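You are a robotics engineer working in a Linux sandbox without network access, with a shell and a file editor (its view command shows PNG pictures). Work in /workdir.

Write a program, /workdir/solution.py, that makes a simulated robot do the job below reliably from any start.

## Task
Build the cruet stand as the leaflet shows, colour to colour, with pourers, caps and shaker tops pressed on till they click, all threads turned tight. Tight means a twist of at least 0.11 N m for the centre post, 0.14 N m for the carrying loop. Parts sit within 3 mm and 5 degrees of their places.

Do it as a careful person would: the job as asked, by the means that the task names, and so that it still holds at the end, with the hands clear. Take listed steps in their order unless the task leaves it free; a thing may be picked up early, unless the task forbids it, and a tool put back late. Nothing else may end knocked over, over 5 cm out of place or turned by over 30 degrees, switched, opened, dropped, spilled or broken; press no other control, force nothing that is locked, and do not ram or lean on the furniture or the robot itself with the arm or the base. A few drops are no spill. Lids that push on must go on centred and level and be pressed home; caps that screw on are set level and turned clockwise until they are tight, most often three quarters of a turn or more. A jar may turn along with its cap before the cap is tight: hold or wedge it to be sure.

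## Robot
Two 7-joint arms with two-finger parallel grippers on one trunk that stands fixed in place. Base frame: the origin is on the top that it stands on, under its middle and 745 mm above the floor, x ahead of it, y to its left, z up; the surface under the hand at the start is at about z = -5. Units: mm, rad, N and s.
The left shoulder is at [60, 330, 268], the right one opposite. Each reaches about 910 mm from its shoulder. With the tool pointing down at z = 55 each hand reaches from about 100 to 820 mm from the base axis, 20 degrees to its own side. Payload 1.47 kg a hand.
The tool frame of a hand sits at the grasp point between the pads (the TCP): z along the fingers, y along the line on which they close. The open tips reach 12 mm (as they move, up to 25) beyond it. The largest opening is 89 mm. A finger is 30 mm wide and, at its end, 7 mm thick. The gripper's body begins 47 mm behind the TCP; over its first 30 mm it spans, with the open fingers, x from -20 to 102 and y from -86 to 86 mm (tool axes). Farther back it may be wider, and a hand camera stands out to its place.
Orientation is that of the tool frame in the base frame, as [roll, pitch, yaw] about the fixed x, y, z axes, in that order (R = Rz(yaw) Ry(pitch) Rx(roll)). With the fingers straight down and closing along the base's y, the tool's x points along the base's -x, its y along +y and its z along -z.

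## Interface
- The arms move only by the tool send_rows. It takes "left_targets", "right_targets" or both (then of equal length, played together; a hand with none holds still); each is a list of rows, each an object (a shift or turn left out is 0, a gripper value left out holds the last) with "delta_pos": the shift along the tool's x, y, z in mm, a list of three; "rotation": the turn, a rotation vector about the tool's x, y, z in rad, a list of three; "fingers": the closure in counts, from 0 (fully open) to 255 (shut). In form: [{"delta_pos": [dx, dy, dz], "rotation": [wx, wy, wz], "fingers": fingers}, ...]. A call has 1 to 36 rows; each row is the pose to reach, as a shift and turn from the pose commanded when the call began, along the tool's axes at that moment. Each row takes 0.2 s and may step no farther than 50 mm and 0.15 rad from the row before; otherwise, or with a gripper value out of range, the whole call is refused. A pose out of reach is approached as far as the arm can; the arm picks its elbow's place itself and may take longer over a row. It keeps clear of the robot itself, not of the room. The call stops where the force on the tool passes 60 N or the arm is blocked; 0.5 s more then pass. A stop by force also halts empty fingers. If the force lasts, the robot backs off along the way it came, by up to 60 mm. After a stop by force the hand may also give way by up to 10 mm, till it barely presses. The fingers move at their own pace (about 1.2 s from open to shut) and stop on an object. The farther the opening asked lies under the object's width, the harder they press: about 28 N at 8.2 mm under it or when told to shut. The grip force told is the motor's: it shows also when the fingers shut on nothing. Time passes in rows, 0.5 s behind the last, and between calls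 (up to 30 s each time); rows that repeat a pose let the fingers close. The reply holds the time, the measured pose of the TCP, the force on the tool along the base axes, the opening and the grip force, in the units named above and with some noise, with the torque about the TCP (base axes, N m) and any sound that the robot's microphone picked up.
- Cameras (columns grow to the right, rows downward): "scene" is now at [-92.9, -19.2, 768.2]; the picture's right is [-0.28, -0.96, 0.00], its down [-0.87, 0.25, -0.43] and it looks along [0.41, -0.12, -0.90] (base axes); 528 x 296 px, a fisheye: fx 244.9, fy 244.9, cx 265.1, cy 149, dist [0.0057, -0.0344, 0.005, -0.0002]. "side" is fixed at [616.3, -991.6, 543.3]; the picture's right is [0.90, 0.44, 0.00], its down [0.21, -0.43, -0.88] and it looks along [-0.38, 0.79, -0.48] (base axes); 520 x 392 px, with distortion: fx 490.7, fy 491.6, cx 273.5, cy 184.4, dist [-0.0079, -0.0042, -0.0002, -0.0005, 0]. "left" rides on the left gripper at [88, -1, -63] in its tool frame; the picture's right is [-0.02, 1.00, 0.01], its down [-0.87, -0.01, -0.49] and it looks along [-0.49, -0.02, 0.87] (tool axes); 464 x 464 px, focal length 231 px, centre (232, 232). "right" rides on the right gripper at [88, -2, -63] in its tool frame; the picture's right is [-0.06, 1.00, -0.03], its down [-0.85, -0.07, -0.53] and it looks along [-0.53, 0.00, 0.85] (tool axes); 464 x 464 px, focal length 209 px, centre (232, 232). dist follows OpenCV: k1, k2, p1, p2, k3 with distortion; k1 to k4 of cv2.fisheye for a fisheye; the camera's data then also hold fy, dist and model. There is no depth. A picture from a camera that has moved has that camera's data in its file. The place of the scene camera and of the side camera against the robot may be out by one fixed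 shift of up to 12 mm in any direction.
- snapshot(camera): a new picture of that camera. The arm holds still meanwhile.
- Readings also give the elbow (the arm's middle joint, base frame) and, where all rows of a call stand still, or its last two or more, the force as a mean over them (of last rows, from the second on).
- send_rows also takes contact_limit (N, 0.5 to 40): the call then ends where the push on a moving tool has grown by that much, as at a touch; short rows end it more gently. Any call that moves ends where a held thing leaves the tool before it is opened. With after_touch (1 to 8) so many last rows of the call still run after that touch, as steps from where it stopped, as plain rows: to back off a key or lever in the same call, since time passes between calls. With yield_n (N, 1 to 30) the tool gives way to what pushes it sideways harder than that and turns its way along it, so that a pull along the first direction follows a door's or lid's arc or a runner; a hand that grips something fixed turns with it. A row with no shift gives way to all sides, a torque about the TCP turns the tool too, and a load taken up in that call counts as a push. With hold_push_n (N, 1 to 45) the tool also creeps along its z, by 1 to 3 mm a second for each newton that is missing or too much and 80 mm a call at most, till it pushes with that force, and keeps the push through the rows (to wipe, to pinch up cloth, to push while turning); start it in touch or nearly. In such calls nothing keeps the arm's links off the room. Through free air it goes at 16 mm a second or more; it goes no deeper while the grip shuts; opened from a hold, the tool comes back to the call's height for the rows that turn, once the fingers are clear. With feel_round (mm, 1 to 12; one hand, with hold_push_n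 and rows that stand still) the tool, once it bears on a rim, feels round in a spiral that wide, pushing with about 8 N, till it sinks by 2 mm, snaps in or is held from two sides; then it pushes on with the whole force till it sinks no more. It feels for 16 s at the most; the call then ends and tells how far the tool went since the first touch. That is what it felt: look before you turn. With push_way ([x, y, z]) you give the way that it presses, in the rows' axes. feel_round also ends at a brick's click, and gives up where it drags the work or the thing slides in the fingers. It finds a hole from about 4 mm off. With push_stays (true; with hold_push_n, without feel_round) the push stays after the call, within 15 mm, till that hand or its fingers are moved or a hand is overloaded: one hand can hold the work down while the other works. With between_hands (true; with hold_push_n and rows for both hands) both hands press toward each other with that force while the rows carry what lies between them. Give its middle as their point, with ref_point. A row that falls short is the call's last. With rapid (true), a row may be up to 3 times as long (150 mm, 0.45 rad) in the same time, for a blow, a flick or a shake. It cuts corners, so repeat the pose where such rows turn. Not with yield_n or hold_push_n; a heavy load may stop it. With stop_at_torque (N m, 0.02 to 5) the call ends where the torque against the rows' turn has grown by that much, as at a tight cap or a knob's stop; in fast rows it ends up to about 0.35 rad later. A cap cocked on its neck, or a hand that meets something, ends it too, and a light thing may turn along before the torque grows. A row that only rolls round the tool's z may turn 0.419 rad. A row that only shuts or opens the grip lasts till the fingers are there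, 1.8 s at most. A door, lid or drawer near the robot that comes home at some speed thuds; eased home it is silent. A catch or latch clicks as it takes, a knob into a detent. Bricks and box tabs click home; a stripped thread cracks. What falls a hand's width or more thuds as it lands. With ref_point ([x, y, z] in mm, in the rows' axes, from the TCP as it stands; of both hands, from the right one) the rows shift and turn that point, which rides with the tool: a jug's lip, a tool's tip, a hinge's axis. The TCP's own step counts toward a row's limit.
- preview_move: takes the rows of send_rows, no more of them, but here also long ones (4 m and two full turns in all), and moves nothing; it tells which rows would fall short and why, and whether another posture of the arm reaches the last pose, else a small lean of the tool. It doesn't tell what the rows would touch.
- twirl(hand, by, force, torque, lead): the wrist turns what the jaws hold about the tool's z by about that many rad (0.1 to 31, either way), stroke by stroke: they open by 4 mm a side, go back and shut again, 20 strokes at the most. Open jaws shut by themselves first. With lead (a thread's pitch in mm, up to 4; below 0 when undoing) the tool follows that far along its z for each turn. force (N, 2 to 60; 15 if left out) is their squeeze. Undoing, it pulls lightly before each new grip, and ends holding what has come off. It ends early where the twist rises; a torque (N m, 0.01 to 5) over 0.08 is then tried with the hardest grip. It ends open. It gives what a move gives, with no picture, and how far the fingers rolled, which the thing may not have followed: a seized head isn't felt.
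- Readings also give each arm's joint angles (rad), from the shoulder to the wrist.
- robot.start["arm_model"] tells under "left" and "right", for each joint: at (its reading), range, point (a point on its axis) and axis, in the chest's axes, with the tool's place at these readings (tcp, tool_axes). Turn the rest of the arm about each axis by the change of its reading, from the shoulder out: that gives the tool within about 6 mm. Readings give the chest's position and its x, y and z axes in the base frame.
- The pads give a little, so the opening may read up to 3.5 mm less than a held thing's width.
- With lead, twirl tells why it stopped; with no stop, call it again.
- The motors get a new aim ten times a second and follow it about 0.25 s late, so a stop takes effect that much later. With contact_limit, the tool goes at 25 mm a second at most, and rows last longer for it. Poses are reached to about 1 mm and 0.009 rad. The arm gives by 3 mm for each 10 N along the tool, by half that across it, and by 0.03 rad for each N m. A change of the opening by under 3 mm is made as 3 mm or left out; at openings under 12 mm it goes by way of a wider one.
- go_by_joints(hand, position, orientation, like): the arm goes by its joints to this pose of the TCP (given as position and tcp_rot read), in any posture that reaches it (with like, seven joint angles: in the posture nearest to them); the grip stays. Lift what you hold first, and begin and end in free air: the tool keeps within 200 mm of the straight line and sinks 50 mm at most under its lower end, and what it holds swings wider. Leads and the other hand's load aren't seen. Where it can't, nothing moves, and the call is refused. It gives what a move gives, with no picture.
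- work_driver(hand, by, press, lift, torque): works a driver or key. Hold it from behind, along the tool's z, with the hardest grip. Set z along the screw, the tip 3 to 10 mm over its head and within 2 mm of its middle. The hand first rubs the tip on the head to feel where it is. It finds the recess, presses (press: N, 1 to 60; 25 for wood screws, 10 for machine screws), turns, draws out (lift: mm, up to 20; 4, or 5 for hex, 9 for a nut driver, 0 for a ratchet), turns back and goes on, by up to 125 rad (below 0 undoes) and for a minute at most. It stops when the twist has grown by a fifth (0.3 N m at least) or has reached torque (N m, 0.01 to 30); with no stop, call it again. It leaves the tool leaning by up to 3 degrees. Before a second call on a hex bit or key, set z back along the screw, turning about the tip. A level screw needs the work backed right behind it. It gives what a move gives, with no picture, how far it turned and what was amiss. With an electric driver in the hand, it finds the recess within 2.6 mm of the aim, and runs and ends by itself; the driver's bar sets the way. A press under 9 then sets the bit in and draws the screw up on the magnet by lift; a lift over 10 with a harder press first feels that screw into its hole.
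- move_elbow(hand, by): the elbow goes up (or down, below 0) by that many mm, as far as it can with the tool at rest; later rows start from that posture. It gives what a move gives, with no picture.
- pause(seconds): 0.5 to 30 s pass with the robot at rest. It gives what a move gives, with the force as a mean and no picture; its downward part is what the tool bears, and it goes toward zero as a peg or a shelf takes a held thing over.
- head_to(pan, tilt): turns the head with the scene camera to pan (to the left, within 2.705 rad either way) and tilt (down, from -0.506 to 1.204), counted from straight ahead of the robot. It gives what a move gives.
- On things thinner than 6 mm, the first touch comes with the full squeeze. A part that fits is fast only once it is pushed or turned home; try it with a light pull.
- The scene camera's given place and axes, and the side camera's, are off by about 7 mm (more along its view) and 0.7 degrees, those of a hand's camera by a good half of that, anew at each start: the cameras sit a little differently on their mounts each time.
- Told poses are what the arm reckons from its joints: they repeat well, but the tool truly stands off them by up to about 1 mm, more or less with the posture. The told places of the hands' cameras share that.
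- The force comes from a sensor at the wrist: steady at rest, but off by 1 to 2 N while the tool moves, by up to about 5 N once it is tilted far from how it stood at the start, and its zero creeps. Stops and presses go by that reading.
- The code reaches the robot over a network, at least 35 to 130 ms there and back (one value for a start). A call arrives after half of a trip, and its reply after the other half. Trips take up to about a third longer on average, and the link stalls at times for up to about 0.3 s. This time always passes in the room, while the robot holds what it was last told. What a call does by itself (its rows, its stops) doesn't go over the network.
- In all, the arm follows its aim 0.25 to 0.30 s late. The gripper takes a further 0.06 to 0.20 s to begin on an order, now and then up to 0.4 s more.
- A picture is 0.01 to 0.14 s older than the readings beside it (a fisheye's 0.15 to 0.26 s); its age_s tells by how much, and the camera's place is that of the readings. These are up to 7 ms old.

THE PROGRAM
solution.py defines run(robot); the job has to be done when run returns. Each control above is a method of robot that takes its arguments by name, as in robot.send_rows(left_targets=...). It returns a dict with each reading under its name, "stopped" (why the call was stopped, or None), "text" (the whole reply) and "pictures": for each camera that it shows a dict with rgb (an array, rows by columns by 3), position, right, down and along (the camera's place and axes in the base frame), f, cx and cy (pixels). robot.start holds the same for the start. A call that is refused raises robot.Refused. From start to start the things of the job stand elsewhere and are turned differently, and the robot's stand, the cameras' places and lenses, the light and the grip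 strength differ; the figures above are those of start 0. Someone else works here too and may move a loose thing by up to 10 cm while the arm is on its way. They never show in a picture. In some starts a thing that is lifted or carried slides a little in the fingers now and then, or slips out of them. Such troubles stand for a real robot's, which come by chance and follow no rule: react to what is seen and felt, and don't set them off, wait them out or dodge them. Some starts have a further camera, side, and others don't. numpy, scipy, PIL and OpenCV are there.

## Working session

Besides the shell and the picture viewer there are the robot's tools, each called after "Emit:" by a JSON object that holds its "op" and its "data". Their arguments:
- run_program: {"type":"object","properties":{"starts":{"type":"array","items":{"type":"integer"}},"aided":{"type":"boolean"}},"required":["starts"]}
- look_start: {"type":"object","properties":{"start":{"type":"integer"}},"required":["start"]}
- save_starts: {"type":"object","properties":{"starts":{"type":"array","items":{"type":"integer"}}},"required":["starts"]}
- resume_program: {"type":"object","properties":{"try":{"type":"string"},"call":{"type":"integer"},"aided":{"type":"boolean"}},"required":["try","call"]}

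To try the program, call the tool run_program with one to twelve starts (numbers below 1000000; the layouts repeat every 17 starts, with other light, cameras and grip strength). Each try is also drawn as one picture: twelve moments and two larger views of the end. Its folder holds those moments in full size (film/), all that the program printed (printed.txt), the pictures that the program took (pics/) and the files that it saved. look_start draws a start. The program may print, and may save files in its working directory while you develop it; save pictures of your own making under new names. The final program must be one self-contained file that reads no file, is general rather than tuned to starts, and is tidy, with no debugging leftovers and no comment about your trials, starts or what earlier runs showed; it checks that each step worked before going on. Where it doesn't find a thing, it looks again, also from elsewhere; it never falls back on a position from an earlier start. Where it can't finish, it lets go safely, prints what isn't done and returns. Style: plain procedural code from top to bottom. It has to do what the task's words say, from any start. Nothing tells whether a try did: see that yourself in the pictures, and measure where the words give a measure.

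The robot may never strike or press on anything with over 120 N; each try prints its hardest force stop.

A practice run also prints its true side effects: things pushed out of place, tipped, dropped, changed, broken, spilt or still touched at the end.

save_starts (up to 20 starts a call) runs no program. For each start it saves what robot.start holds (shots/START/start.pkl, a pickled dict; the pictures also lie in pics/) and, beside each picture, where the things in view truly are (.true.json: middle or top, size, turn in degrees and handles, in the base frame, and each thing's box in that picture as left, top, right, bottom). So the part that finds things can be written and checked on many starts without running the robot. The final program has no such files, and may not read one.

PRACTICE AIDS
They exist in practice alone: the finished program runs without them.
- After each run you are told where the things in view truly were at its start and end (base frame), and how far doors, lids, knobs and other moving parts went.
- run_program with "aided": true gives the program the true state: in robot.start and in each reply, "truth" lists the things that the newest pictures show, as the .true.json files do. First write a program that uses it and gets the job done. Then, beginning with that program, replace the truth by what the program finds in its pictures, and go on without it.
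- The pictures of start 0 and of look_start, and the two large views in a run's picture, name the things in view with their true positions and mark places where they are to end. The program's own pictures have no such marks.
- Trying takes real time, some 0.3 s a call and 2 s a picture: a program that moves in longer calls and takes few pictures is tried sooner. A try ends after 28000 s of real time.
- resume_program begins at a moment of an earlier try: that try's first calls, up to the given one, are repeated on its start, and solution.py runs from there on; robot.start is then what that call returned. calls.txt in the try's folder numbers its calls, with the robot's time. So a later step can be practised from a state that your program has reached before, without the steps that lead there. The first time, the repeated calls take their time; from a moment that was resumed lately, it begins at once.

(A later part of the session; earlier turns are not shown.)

Emit:
{"op": "run_program", "data": {"starts": [100,102,105,107,113,117,119,122,124,130,103,114], "aided": true}}

```text
start 100: the program ran to its end; ended at 1478 s after 921 calls; force stops 0; side effects: none; picture: runs/031_start100/film.png
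truly, at the start (base frame, mm): ring plate middle [538.0, 243.0, 18.0], turned 10.0 degrees; wooden sleeve middle [462.0, -256.0, 51.0], turned -86.0 degrees; soy cruet middle [451.0, -450.0, 58.0], turned 118.0 degrees; vinegar cruet middle [326.0, -244.0, 58.0], turned -50.0 degrees; chilli cruet middle [354.0, -392.0, 58.0], turned 122.0 degrees; sesame cruet middle [359.0, 342.0, 58.0], turned -18.0 degrees; pepper shaker middle [301.0, -454.0, 46.0], turned -4.0 degrees; spice shaker middle [389.0, 269.0, 46.0], turned 39.0 degrees; centre post middle [375.0, 40.0, 78.0], turned -92.0 degrees; carrying loop middle [503.0, -111.0, 16.0], turned 142.0 degrees; black pourer middle [226.0, -475.0, 19.0], turned 140.0 degrees; black spout cap middle [226.0, 224.0, 16.0], turned 111.0 degrees; blue pourer middle [139.0, -149.0, 11.0], turned 95.0 degrees; blue spout cap middle [165.0, -413.0, 16.0], turned -170.0 degrees; red pourer middle [114.0, -427.0, 11.0], turned 114.0 degrees; red spout cap middle [203.0, 316.0, 16.0], turned -161.0 degrees
truly, at the end (base frame, mm): ring plate middle [310.0, -79.0, 59.0], turned -96.0 degrees; wooden sleeve middle [311.0, -79.0, 109.0], turned -18.0 degrees; soy cruet middle [316.0, -18.0, 70.0], turned 143.0 degrees; vinegar cruet middle [364.0, -53.0, 70.0], turned -27.0 degrees; chilli cruet middle [359.0, -113.0, 70.0], turned 133.0 degrees; sesame cruet middle [305.0, -139.0, 70.0], turned -53.0 degrees; pepper shaker middle [256.0, -105.0, 58.0], turned -127.0 degrees; spice shaker middle [261.0, -44.0, 58.0], turned -100.0 degrees; centre post middle [311.0, -79.0, 90.0], turned -95.0 degrees; carrying loop middle [311.0, -79.0, 182.0], turned -160.0 degrees; black pourer middle [316.0, -18.0, 129.0], turned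 111.0 degrees; black spout cap middle [316.0, -18.0, 142.0], turned -5.0 degrees; blue pourer middle [364.0, -53.0, 129.0], turned 55.0 degrees; blue spout cap middle [364.0, -53.0, 142.0], turned 95.0 degrees; red pourer middle [359.0, -113.0, 129.0], turned 179.0 degrees; red spout cap middle [359.0, -113.0, 142.0], turned -154.0 degrees
The cruet stand is built.

start 102: the program ran to its end; ended at 1588 s after 944 calls; force stops 0; side effects: none; picture: runs/031_start102/film.png
truly, at the start (base frame, mm): ring plate middle [413.0, 128.0, 17.0], turned -36.0 degrees; wooden sleeve middle [365.0, -325.0, 48.0], turned 89.0 degrees; soy cruet middle [495.0, -334.0, 54.0], turned -63.0 degrees; vinegar cruet middle [370.0, -596.0, 54.0], turned -5.0 degrees; chilli cruet middle [286.0, 279.0, 54.0], turned -12.0 degrees; sesame cruet middle [419.0, -445.0, 54.0], turned -16.0 degrees; pepper shaker middle [294.0, 144.0, 42.0], turned 29.0 degrees; spice shaker middle [519.0, -486.0, 42.0], turned 120.0 degrees; centre post middle [318.0, -8.0, 75.0], turned -154.0 degrees; carrying loop middle [470.0, -197.0, 12.0], turned -103.0 degrees; black pourer middle [236.0, -595.0, 16.0], turned -125.0 degrees; black spout cap middle [101.0, 128.0, 5.0], turned -81.0 degrees; blue pourer middle [240.0, 105.0, 16.0], turned 179.0 degrees; blue spout cap middle [110.0, -591.0, 4.0], turned -25.0 degrees; red pourer middle [271.0, -379.0, 16.0], turned 69.0 degrees; red spout cap middle [147.0, 275.0, 13.0], turned 70.0 degrees
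truly, at the end (base frame, mm): ring plate middle [289.0, -156.0, 55.0], turned -86.0 degrees; wooden sleeve middle [289.0, -155.0, 106.0], turned 122.0 degrees; soy cruet middle [286.0, -96.0, 66.0], turned 16.0 degrees; vinegar cruet middle [339.0, -123.0, 66.0], turned 103.0 degrees; chilli cruet middle [344.0, -182.0, 66.0], turned 4.0 degrees; sesame cruet middle [292.0, -216.0, 66.0], turned -56.0 degrees; pepper shaker middle [239.0, -190.0, 54.0], turned 48.0 degrees; spice shaker middle [236.0, -128.0, 54.0], turned -86.0 degrees; centre post middle [289.0, -156.0, 87.0], turned -151.0 degrees; carrying loop middle [289.0, -156.0, 179.0], turned -2.0 degrees; black pourer middle [286.0, -96.0, 126.0], turned 36.0 degrees; black spout cap middle [286.0, -96.0, 139.0], turned 48.0 degrees; blue pourer middle [339.0, -123.0, 126.0], turned 90.0 degrees; blue spout cap middle [339.0, -123.0, 139.0], turned 34.0 degrees; red pourer middle [344.0, -182.0, 126.0], turned 29.0 degrees; red spout cap middle [344.0, -182.0, 139.0], turned -71.0 degrees
The cruet stand is built.

start 105: the program ran to its end; ended at 1504 s after 925 calls; force stops 0; side effects: none; picture: runs/031_start105/film.png
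truly, at the start (base frame, mm): ring plate middle [474.0, 206.0, 13.0], turned 107.0 degrees; wooden sleeve middle [506.0, -308.0, 45.0], turned -116.0 degrees; soy cruet middle [474.0, -396.0, 52.0], turned 168.0 degrees; vinegar cruet middle [444.0, -317.0, 52.0], turned -55.0 degrees; chilli cruet middle [527.0, -450.0, 52.0], turned 155.0 degrees; sesame cruet middle [374.0, -480.0, 52.0], turned -166.0 degrees; pepper shaker middle [336.0, 268.0, 40.0], turned -106.0 degrees; spice shaker middle [332.0, 163.0, 40.0], turned 153.0 degrees; centre post middle [387.0, 6.0, 72.0], turned 39.0 degrees; carrying loop middle [530.0, -170.0, 10.0], turned -163.0 degrees; black pourer middle [187.0, -414.0, 7.0], turned -89.0 degrees; black spout cap middle [195.0, 214.0, 10.0], turned 29.0 degrees; blue pourer middle [149.0, 50.0, 7.0], turned 159.0 degrees; blue spout cap middle [82.0, -427.0, 2.0], turned 151.0 degrees; red pourer middle [263.0, -543.0, 13.0], turned -177.0 degrees; red spout cap middle [148.0, 306.0, 2.0], turned -176.0 degrees
truly, at the end (base frame, mm): ring plate middle [332.0, -120.0, 53.0], turned 33.0 degrees; wooden sleeve middle [332.0, -121.0, 103.0], turned -68.0 degrees; soy cruet middle [328.0, -61.0, 64.0], turned -85.0 degrees; vinegar cruet middle [382.0, -89.0, 64.0], turned 8.0 degrees; chilli cruet middle [385.0, -148.0, 64.0], turned 66.0 degrees; sesame cruet middle [334.0, -181.0, 64.0], turned 167.0 degrees; pepper shaker middle [282.0, -154.0, 52.0], turned -104.0 degrees; spice shaker middle [279.0, -94.0, 52.0], turned -85.0 degrees; centre post middle [332.0, -121.0, 84.0], turned 57.0 degrees; carrying loop middle [332.0, -121.0, 176.0], turned -103.0 degrees; black pourer middle [328.0, -61.0, 123.0], turned -25.0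 degrees; black spout cap middle [328.0, -61.0, 136.0], turned 92.0 degrees; blue pourer middle [382.0, -89.0, 123.0], turned 126.0 degrees; blue spout cap middle [382.0, -89.0, 136.0], turned 53.0 degrees; red pourer middle [385.0, -148.0, 123.0], turned -16.0 degrees; red spout cap middle [385.0, -148.0, 136.0], turned 123.0 degrees
The cruet stand is built.

start 107: the program ran to its end; ended at 1457 s after 867 calls; force stops 0; side effects: none; picture: runs/031_start107/film.png
truly, at the start (base frame, mm): ring plate middle [521.0, 523.0, 8.0], turned 145.0 degrees; wooden sleeve middle [524.0, 183.0, 43.0], turned -19.0 degrees; soy cruet middle [463.0, -35.0, 49.0], turned -61.0 degrees; vinegar cruet middle [397.0, 595.0, 49.0], turned -64.0 degrees; chilli cruet middle [356.0, -241.0, 49.0], turned -68.0 degrees; sesame cruet middle [457.0, -287.0, 49.0], turned 74.0 degrees; pepper shaker middle [354.0, 541.0, 37.0], turned -158.0 degrees; spice shaker middle [540.0, -237.0, 37.0], turned -15.0 degrees; centre post middle [397.0, 324.0, 70.0], turned -78.0 degrees; carrying loop middle [504.0, 235.0, 7.0], turned -106.0 degrees; black pourer middle [313.0, 334.0, 11.0], turned 64.0 degrees; black spout cap middle [202.0, -172.0, 8.0], turned -144.0 degrees; blue pourer middle [203.0, -231.0, 11.0], turned 162.0 degrees; blue spout cap middle [284.0, 495.0, 8.0], turned -144.0 degrees; red pourer middle [57.0, -109.0, 3.0], turned -145.0 degrees; red spout cap middle [135.0, 468.0, 0.0], turned 77.0 degrees
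truly, at the end (base frame, mm): ring plate middle [350.0, 161.0, 50.0], turned 86.0 degrees; wooden sleeve middle [351.0, 160.0, 101.0], turned -70.0 degrees; soy cruet middle [355.0, 220.0, 61.0], turned 129.0 degrees; vinegar cruet middle [404.0, 187.0, 61.0], turned -65.0 degrees; chilli cruet middle [400.0, 128.0, 61.0], turned -172.0 degrees; sesame cruet middle [347.0, 100.0, 61.0], turned 84.0 degrees; pepper shaker middle [297.0, 134.0, 49.0], turned 122.0 degrees; spice shaker middle [300.0, 195.0, 49.0], turned 160.0 degrees; centre post middle [351.0, 161.0, 82.0], turned -127.0 degrees; carrying loop middle [351.0, 161.0, 174.0], turned -146.0 degrees; black pourer middle [355.0, 220.0, 121.0], turned 59.0 degrees; black spout cap middle [355.0, 220.0, 134.0], turned 69.0 degrees; blue pourer middle [404.0, 187.0, 121.0], turned -61.0 degrees; blue spout cap middle [404.0, 187.0, 134.0], turned 72.0 degrees; red pourer middle [400.0, 128.0, 121.0], turned -68.0 degrees; red spout cap middle [400.0, 128.0, 134.0], turned -160.0 degrees
The cruet stand is built.

start 113: the program ran to its end; ended at 1575 s after 939 calls; force stops 0; side effects: none; picture: runs/031_start113/film.png
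truly, at the start (base frame, mm): ring plate middle [494.0, 268.0, 16.0], turned 124.0 degrees; wooden sleeve middle [489.0, -122.0, 47.0], turned 66.0 degrees; soy cruet middle [492.0, -366.0, 53.0], turned -55.0 degrees; vinegar cruet middle [537.0, -285.0, 53.0], turned -60.0 degrees; chilli cruet middle [406.0, 473.0, 53.0], turned 114.0 degrees; sesame cruet middle [302.0, -161.0, 53.0], turned -19.0 degrees; pepper shaker middle [417.0, -308.0, 41.0], turned 140.0 degrees; spice shaker middle [464.0, 433.0, 41.0], turned 103.0 degrees; centre post middle [400.0, 181.0, 74.0], turned -122.0 degrees; carrying loop middle [444.0, -185.0, 11.0], turned -171.0 degrees; black pourer middle [219.0, -173.0, 15.0], turned -103.0 degrees; black spout cap middle [217.0, 455.0, 6.0], turned 168.0 degrees; blue pourer middle [189.0, 195.0, 7.0], turned -112.0 degrees; blue spout cap middle [184.0, -341.0, 12.0], turned 124.0 degrees; red pourer middle [369.0, 370.0, 15.0], turned -171.0 degrees; red spout cap middle [228.0, 357.0, 6.0], turned -164.0 degrees
truly, at the end (base frame, mm): ring plate middle [342.0, 36.0, 54.0], turned 83.0 degrees; wooden sleeve middle [343.0, 35.0, 105.0], turned 105.0 degrees; soy cruet middle [351.0, 95.0, 65.0], turned -4.0 degrees; vinegar cruet middle [398.0, 59.0, 65.0], turned -158.0 degrees; chilli cruet middle [391.0, 0.0, 65.0], turned 47.0 degrees; sesame cruet middle [335.0, -25.0, 65.0], turned 170.0 degrees; pepper shaker middle [286.0, 11.0, 53.0], turned -77.0 degrees; spice shaker middle [293.0, 71.0, 53.0], turned -82.0 degrees; centre post middle [342.0, 35.0, 86.0], turned -159.0 degrees; carrying loop middle [342.0, 35.0, 178.0], turned -151.0 degrees; black pourer middle [351.0, 95.0, 125.0], turned -18.0 degrees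; black spout cap middle [351.0, 95.0, 138.0], turned 11.0 degrees; blue pourer middle [398.0, 59.0, 125.0], turned -71.0 degrees; blue spout cap middle [398.0, 59.0, 138.0], turned -4.0 degrees; red pourer middle [391.0, 0.0, 125.0], turned -92.0 degrees; red spout cap middle [391.0, 0.0, 138.0], turned 121.0 degrees
The cruet stand is built.

start 117: the program ran to its end; ended at 4090 s after 2642 calls; force stops 0; side effects: none; picture: runs/031_start117/film.png
truly, at the start (base frame, mm): ring plate middle [538.0, 243.0, 18.0], turned 10.0 degrees; wooden sleeve middle [462.0, -256.0, 51.0], turned -86.0 degrees; soy cruet middle [451.0, -450.0, 58.0], turned 118.0 degrees; vinegar cruet middle [326.0, -244.0, 58.0], turned -50.0 degrees; chilli cruet middle [354.0, -392.0, 58.0], turned 122.0 degrees; sesame cruet middle [359.0, 342.0, 58.0], turned -18.0 degrees; pepper shaker middle [301.0, -454.0, 46.0], turned -4.0 degrees; spice shaker middle [389.0, 269.0, 46.0], turned 39.0 degrees; centre post middle [375.0, 40.0, 78.0], turned -92.0 degrees; carrying loop middle [503.0, -111.0, 16.0], turned 142.0 degrees; black pourer middle [226.0, -475.0, 19.0], turned 163.0 degrees; black spout cap middle [226.0, 224.0, 16.0], turned 139.0 degrees; blue pourer middle [139.0, -149.0, 11.0], turned 95.0 degrees; blue spout cap middle [165.0, -413.0, 16.0], turned 162.0 degrees; red pourer middle [104.0, -406.0, 11.0], turned -62.0 degrees; red spout cap middle [203.0, 316.0, 16.0], turned -142.0 degrees
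truly, at the end (base frame, mm): ring plate middle [310.0, -78.0, 59.0], turned -96.0 degrees; wooden sleeve middle [309.0, -77.0, 109.0], turned -100.0 degrees; soy cruet middle [316.0, -18.0, 70.0], turned 165.0 degrees; vinegar cruet middle [365.0, -53.0, 70.0], turned -30.0 degrees; chilli cruet middle [358.0, -114.0, 70.0], turned 144.0 degrees; sesame cruet middle [303.0, -138.0, 70.0], turned -114.0 degrees; pepper shaker middle [254.0, -100.0, 60.0], turned -38.0 degrees; spice shaker middle [261.0, -41.0, 58.0], turned -92.0 degrees; centre post middle [309.0, -78.0, 90.0], turned -99.0 degrees; carrying loop middle [309.0, -78.0, 182.0], turned -177.0 degrees; black pourer middle [328.0, -52.0, 62.0], turned 178.0 degrees; black spout cap middle [224.0, 225.0, 16.0], turned 164.0 degrees; blue pourer middle [365.0, -53.0, 129.0], turned -9.0 degrees; blue spout cap middle [365.0, -53.0, 142.0], turned 55.0 degrees; red pourer middle [358.0, -114.0, 129.0], turned -31.0 degrees; red spout cap middle [358.0, -114.0, 142.0], turned -123.0 degrees
Not done: black pourer, black cap

start 119: the program ran to its end; ended at 1374 s after 897 calls; force stops 0; side effects: none; picture: runs/031_start119/film.png
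truly, at the start (base frame, mm): ring plate middle [413.0, 128.0, 17.0], turned -36.0 degrees; wooden sleeve middle [365.0, -325.0, 48.0], turned 89.0 degrees; soy cruet middle [495.0, -334.0, 54.0], turned -63.0 degrees; vinegar cruet middle [370.0, -596.0, 54.0], turned -5.0 degrees; chilli cruet middle [286.0, 279.0, 54.0], turned -12.0 degrees; sesame cruet middle [419.0, -445.0, 54.0], turned -16.0 degrees; pepper shaker middle [294.0, 144.0, 42.0], turned 29.0 degrees; spice shaker middle [519.0, -486.0, 42.0], turned 120.0 degrees; centre post middle [318.0, -8.0, 75.0], turned -154.0 degrees; carrying loop middle [470.0, -197.0, 12.0], turned -103.0 degrees; black pourer middle [236.0, -595.0, 16.0], turned -125.0 degrees; black spout cap middle [101.0, 128.0, 5.0], turned -81.0 degrees; blue pourer middle [240.0, 105.0, 16.0], turned 180.0 degrees; blue spout cap middle [129.0, -605.0, 4.0], turned 131.0 degrees; red pourer middle [271.0, -379.0, 16.0], turned 69.0 degrees; red spout cap middle [147.0, 275.0, 13.0], turned 70.0 degrees
truly, at the end (base frame, mm): ring plate middle [289.0, -156.0, 55.0], turned -86.0 degrees; wooden sleeve middle [288.0, -156.0, 106.0], turned 123.0 degrees; soy cruet middle [286.0, -97.0, 66.0], turned 31.0 degrees; vinegar cruet middle [339.0, -124.0, 66.0], turned 104.0 degrees; chilli cruet middle [343.0, -183.0, 66.0], turned -9.0 degrees; sesame cruet middle [292.0, -216.0, 66.0], turned -133.0 degrees; pepper shaker middle [238.0, -189.0, 54.0], turned 47.0 degrees; spice shaker middle [236.0, -130.0, 54.0], turned -86.0 degrees; centre post middle [288.0, -156.0, 87.0], turned -151.0 degrees; carrying loop middle [288.0, -156.0, 179.0], turned -4.0 degrees; black pourer middle [286.0, -97.0, 126.0], turned 37.0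 degrees; black spout cap middle [286.0, -97.0, 139.0], turned 61.0 degrees; blue pourer middle [339.0, -124.0, 126.0], turned 89.0 degrees; blue spout cap middle [339.0, -124.0, 139.0], turned -139.0 degrees; red pourer middle [343.0, -183.0, 126.0], turned 30.0 degrees; red spout cap middle [343.0, -183.0, 139.0], turned -69.0 degrees
The cruet stand is built.

start 122: the program ran to its end; ended at 2409 s after 1074 calls; force stops 0; side effects: none; picture: runs/031_start122/film.png
truly, at the start (base frame, mm): ring plate middle [474.0, 206.0, 13.0], turned 107.0 degrees; wooden sleeve middle [506.0, -308.0, 45.0], turned -116.0 degrees; soy cruet middle [474.0, -396.0, 52.0], turned 168.0 degrees; vinegar cruet middle [444.0, -317.0, 52.0], turned -55.0 degrees; chilli cruet middle [527.0, -450.0, 52.0], turned 155.0 degrees; sesame cruet middle [374.0, -480.0, 52.0], turned -166.0 degrees; pepper shaker middle [336.0, 268.0, 40.0], turned -106.0 degrees; spice shaker middle [332.0, 163.0, 40.0], turned 153.0 degrees; centre post middle [387.0, 6.0, 72.0], turned 39.0 degrees; carrying loop middle [530.0, -170.0, 10.0], turned -163.0 degrees; black pourer middle [166.0, -441.0, 5.0], turned 58.0 degrees; black spout cap middle [195.0, 214.0, 10.0], turned 28.0 degrees; blue pourer middle [151.0, 52.0, 7.0], turned 164.0 degrees; blue spout cap middle [82.0, -427.0, 2.0], turned 151.0 degrees; red pourer middle [263.0, -543.0, 13.0], turned -178.0 degrees; red spout cap middle [135.0, 309.0, 2.0], turned -2.0 degrees
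truly, at the end (base frame, mm): ring plate middle [332.0, -120.0, 53.0], turned 94.0 degrees; wooden sleeve middle [331.0, -120.0, 103.0], turned -34.0 degrees; soy cruet middle [328.0, -59.0, 64.0], turned -52.0 degrees; vinegar cruet middle [382.0, -87.0, 64.0], turned 7.0 degrees; chilli cruet middle [385.0, -146.0, 64.0], turned 71.0 degrees; sesame cruet middle [335.0, -179.0, 64.0], turned 139.0 degrees; pepper shaker middle [281.0, -154.0, 52.0], turned -100.0 degrees; spice shaker middle [279.0, -92.0, 52.0], turned -53.0 degrees; centre post middle [331.0, -120.0, 84.0], turned 46.0 degrees; carrying loop middle [331.0, -120.0, 176.0], turned -105.0 degrees; black pourer middle [328.0, -59.0, 123.0], turned -147.0 degrees; black spout cap middle [328.0, -59.0, 136.0], turned 81.0 degrees; blue pourer middle [382.0, -87.0, 123.0], turned 152.0 degrees; blue spout cap middle [382.0, -87.0, 136.0], turned 15.0 degrees; red pourer middle [385.0, -146.0, 123.0], turned -26.0 degrees; red spout cap middle [135.0, 309.0, 2.0], turned -2.0 degrees
Not done: red cap

start 124: the program ran to its end; ended at 1511 s after 924 calls; force stops 0; side effects: none; picture: runs/031_start124/film.png
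truly, at the start (base frame, mm): ring plate middle [521.0, 523.0, 8.0], turned 145.0 degrees; wooden sleeve middle [524.0, 183.0, 43.0], turned -19.0 degrees; soy cruet middle [463.0, -35.0, 49.0], turned -61.0 degrees; vinegar cruet middle [397.0, 595.0, 49.0], turned -64.0 degrees; chilli cruet middle [356.0, -241.0, 49.0], turned -68.0 degrees; sesame cruet middle [457.0, -287.0, 49.0], turned 74.0 degrees; pepper shaker middle [354.0, 541.0, 37.0], turned -158.0 degrees; spice shaker middle [540.0, -237.0, 37.0], turned -15.0 degrees; centre post middle [397.0, 324.0, 70.0], turned -78.0 degrees; carrying loop middle [504.0, 235.0, 7.0], turned -106.0 degrees; black pourer middle [313.0, 334.0, 11.0], turned 64.0 degrees; black spout cap middle [202.0, -172.0, 8.0], turned -144.0 degrees; blue pourer middle [203.0, -231.0, 11.0], turned 162.0 degrees; blue spout cap middle [284.0, 495.0, 8.0], turned -144.0 degrees; red pourer middle [57.0, -109.0, 3.0], turned -145.0 degrees; red spout cap middle [135.0, 468.0, 0.0], turned 77.0 degrees
truly, at the end (base frame, mm): ring plate middle [352.0, 161.0, 50.0], turned 85.0 degrees; wooden sleeve middle [352.0, 160.0, 101.0], turned 5.0 degrees; soy cruet middle [357.0, 220.0, 61.0], turned 129.0 degrees; vinegar cruet middle [406.0, 186.0, 61.0], turned 7.0 degrees; chilli cruet middle [401.0, 126.0, 61.0], turned -177.0 degrees; sesame cruet middle [347.0, 101.0, 61.0], turned 39.0 degrees; pepper shaker middle [297.0, 134.0, 49.0], turned 123.0 degrees; spice shaker middle [301.0, 195.0, 49.0], turned 146.0 degrees; centre post middle [351.0, 161.0, 82.0], turned -127.0 degrees; carrying loop middle [351.0, 161.0, 174.0], turned -144.0 degrees; black pourer middle [357.0, 220.0, 121.0], turned 87.0 degrees; black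 spout cap middle [357.0, 220.0, 134.0], turned 72.0 degrees; blue pourer middle [406.0, 186.0, 121.0], turned -59.0 degrees; blue spout cap middle [406.0, 186.0, 134.0], turned 74.0 degrees; red pourer middle [401.0, 126.0, 121.0], turned -14.0 degrees; red spout cap middle [401.0, 126.0, 134.0], turned -86.0 degrees
The cruet stand is built.

start 130: the program ran to its end; ended at 1573 s after 990 calls; force stops 0; side effects: none; picture: runs/031_start130/film.png
truly, at the start (base frame, mm): ring plate middle [494.0, 268.0, 16.0], turned 124.0 degrees; wooden sleeve middle [489.0, -122.0, 47.0], turned 66.0 degrees; soy cruet middle [492.0, -366.0, 53.0], turned -55.0 degrees; vinegar cruet middle [537.0, -285.0, 53.0], turned -60.0 degrees; chilli cruet middle [406.0, 473.0, 53.0], turned 114.0 degrees; sesame cruet middle [302.0, -161.0, 53.0], turned -19.0 degrees; pepper shaker middle [417.0, -308.0, 41.0], turned 140.0 degrees; spice shaker middle [464.0, 433.0, 41.0], turned 103.0 degrees; centre post middle [400.0, 181.0, 74.0], turned -122.0 degrees; carrying loop middle [444.0, -185.0, 11.0], turned -171.0 degrees; black pourer middle [219.0, -173.0, 15.0], turned -104.0 degrees; black spout cap middle [221.0, 454.0, 6.0], turned 166.0 degrees; blue pourer middle [189.0, 195.0, 7.0], turned -112.0 degrees; blue spout cap middle [184.0, -341.0, 12.0], turned 124.0 degrees; red pourer middle [369.0, 370.0, 15.0], turned -165.0 degrees; red spout cap middle [195.0, 359.0, 3.0], turned 64.0 degrees
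truly, at the end (base frame, mm): ring plate middle [341.0, 34.0, 54.0], turned 23.0 degrees; wooden sleeve middle [342.0, 34.0, 105.0], turned 102.0 degrees; soy cruet middle [349.0, 94.0, 65.0], turned -17.0 degrees; vinegar cruet middle [396.0, 59.0, 65.0], turned -155.0 degrees; chilli cruet middle [390.0, 0.0, 65.0], turned 65.0 degrees; sesame cruet middle [335.0, -26.0, 65.0], turned -71.0 degrees; pepper shaker middle [286.0, 10.0, 53.0], turned 31.0 degrees; spice shaker middle [292.0, 71.0, 53.0], turned -98.0 degrees; centre post middle [341.0, 35.0, 86.0], turned -157.0 degrees; carrying loop middle [341.0, 35.0, 178.0], turned -145.0 degrees; black pourer middle [349.0, 94.0, 125.0], turned -5.0 degrees; black spout cap middle [349.0, 94.0, 138.0], turned -17.0 degrees; blue pourer middle [396.0, 59.0, 125.0], turned -78.0 degrees; blue spout cap middle [396.0, 59.0, 138.0], turned 37.0 degrees; red pourer middle [390.0, 0.0, 125.0], turned -91.0 degrees; red spout cap middle [390.0, 0.0, 138.0], turned 30.0 degrees
The cruet stand is built.

start 103: the program ran to its end; ended at 1520 s after 951 calls; force stops 0; side effects: none; picture: runs/031_start103/film.png
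truly, at the start (base frame, mm): ring plate middle [411.0, 450.0, 22.0], turned 7.0 degrees; wooden sleeve middle [466.0, 231.0, 53.0], turned 23.0 degrees; soy cruet middle [453.0, 12.0, 59.0], turned -119.0 degrees; vinegar cruet middle [400.0, -219.0, 59.0], turned -67.0 degrees; chilli cruet middle [308.0, 580.0, 59.0], turned 102.0 degrees; sesame cruet middle [472.0, -102.0, 59.0], turned -170.0 degrees; pepper shaker middle [387.0, 589.0, 47.0], turned 92.0 degrees; spice shaker middle [549.0, -194.0, 47.0], turned -142.0 degrees; centre post middle [368.0, 298.0, 79.0], turned 37.0 degrees; carrying loop middle [457.0, 122.0, 17.0], turned -136.0 degrees; black pourer middle [235.0, -190.0, 20.0], turned -16.0 degrees; black spout cap middle [116.0, 550.0, 9.0], turned -159.0 degrees; blue pourer middle [140.0, 171.0, 12.0], turned -82.0 degrees; blue spout cap middle [222.0, -126.0, 17.0], turned -83.0 degrees; red pourer middle [97.0, -152.0, 12.0], turned 121.0 degrees; red spout cap middle [84.0, 490.0, 9.0], turned -28.0 degrees
truly, at the end (base frame, mm): ring plate middle [309.0, 170.0, 60.0], turned 34.0 degrees; wooden sleeve middle [309.0, 171.0, 111.0], turned 42.0 degrees; soy cruet middle [305.0, 231.0, 71.0], turned 65.0 degrees; vinegar cruet middle [358.0, 205.0, 71.0], turned -20.0 degrees; chilli cruet middle [362.0, 143.0, 71.0], turned -29.0 degrees; sesame cruet middle [314.0, 110.0, 71.0], turned 178.0 degrees; pepper shaker middle [258.0, 137.0, 59.0], turned -28.0 degrees; spice shaker middle [254.0, 195.0, 59.0], turned -17.0 degrees; centre post middle [309.0, 170.0, 91.0], turned 27.0 degrees; carrying loop middle [309.0, 170.0, 184.0], turned -131.0 degrees; black pourer middle [305.0, 231.0, 130.0], turned 61.0 degrees; black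 spout cap middle [305.0, 231.0, 144.0], turned -22.0 degrees; blue pourer middle [358.0, 205.0, 130.0], turned -52.0 degrees; blue spout cap middle [358.0, 205.0, 144.0], turned 79.0 degrees; red pourer middle [362.0, 143.0, 130.0], turned 38.0 degrees; red spout cap middle [362.0, 143.0, 144.0], turned 37.0 degrees
The cruet stand is built.

start 114: the program ran to its end; ended at 1422 s after 925 calls; force stops 0; side effects: none; picture: runs/031_start114/film.png
truly, at the start (base frame, mm): ring plate middle [457.0, 140.0, 14.0], turned -156.0 degrees; wooden sleeve middle [480.0, -91.0, 45.0], turned -35.0 degrees; soy cruet middle [360.0, 393.0, 12.0], turned 6.0 degrees; vinegar cruet middle [666.0, -431.0, 12.0], turned 94.0 degrees; chilli cruet middle [435.0, 252.0, 51.0], turned -126.0 degrees; sesame cruet middle [488.0, -565.0, 51.0], turned -157.0 degrees; pepper shaker middle [538.0, -323.0, 39.0], turned -154.0 degrees; spice shaker middle [491.0, -470.0, 39.0], turned -3.0 degrees; centre post middle [371.0, 30.0, 72.0], turned 153.0 degrees; carrying loop middle [508.0, -251.0, 9.0], turned 16.0 degrees; black pourer middle [116.0, -515.0, 5.0], turned -64.0 degrees; black spout cap middle [117.0, 169.0, 2.0], turned -76.0 degrees; blue pourer middle [119.0, 23.0, 5.0], turned -73.0 degrees; blue spout cap middle [332.0, -448.0, 10.0], turned -11.0 degrees; red pourer middle [167.0, -581.0, 5.0], turned 166.0 degrees; red spout cap middle [211.0, 189.0, 10.0], turned -50.0 degrees
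truly, at the end (base frame, mm): ring plate middle [338.0, -133.0, 52.0], turned -146.0 degrees; wooden sleeve middle [338.0, -132.0, 103.0], turned -2.0 degrees; soy cruet middle [334.0, -73.0, 63.0], turned 149.0 degrees; vinegar cruet middle [388.0, -99.0, 63.0], turned 32.0 degrees; chilli cruet middle [392.0, -158.0, 63.0], turned -63.0 degrees; sesame cruet middle [342.0, -192.0, 63.0], turned 161.0 degrees; pepper shaker middle [289.0, -166.0, 51.0], turned 30.0 degrees; spice shaker middle [284.0, -107.0, 51.0], turned 64.0 degrees; centre post middle [338.0, -133.0, 84.0], turned 142.0 degrees; carrying loop middle [338.0, -133.0, 176.0], turned -164.0 degrees; black pourer middle [334.0, -73.0, 123.0], turned 90.0 degrees; black spout cap middle [334.0, -73.0, 136.0], turned 37.0 degrees; blue pourer middle [388.0, -99.0, 123.0], turned -16.0 degrees; blue spout cap middle [388.0, -99.0, 136.0], turned -41.0 degrees; red pourer middle [392.0, -158.0, 123.0], turned -56.0 degrees; red spout cap middle [392.0, -158.0, 136.0], turned -42.0 degrees
The cruet stand is built.
```

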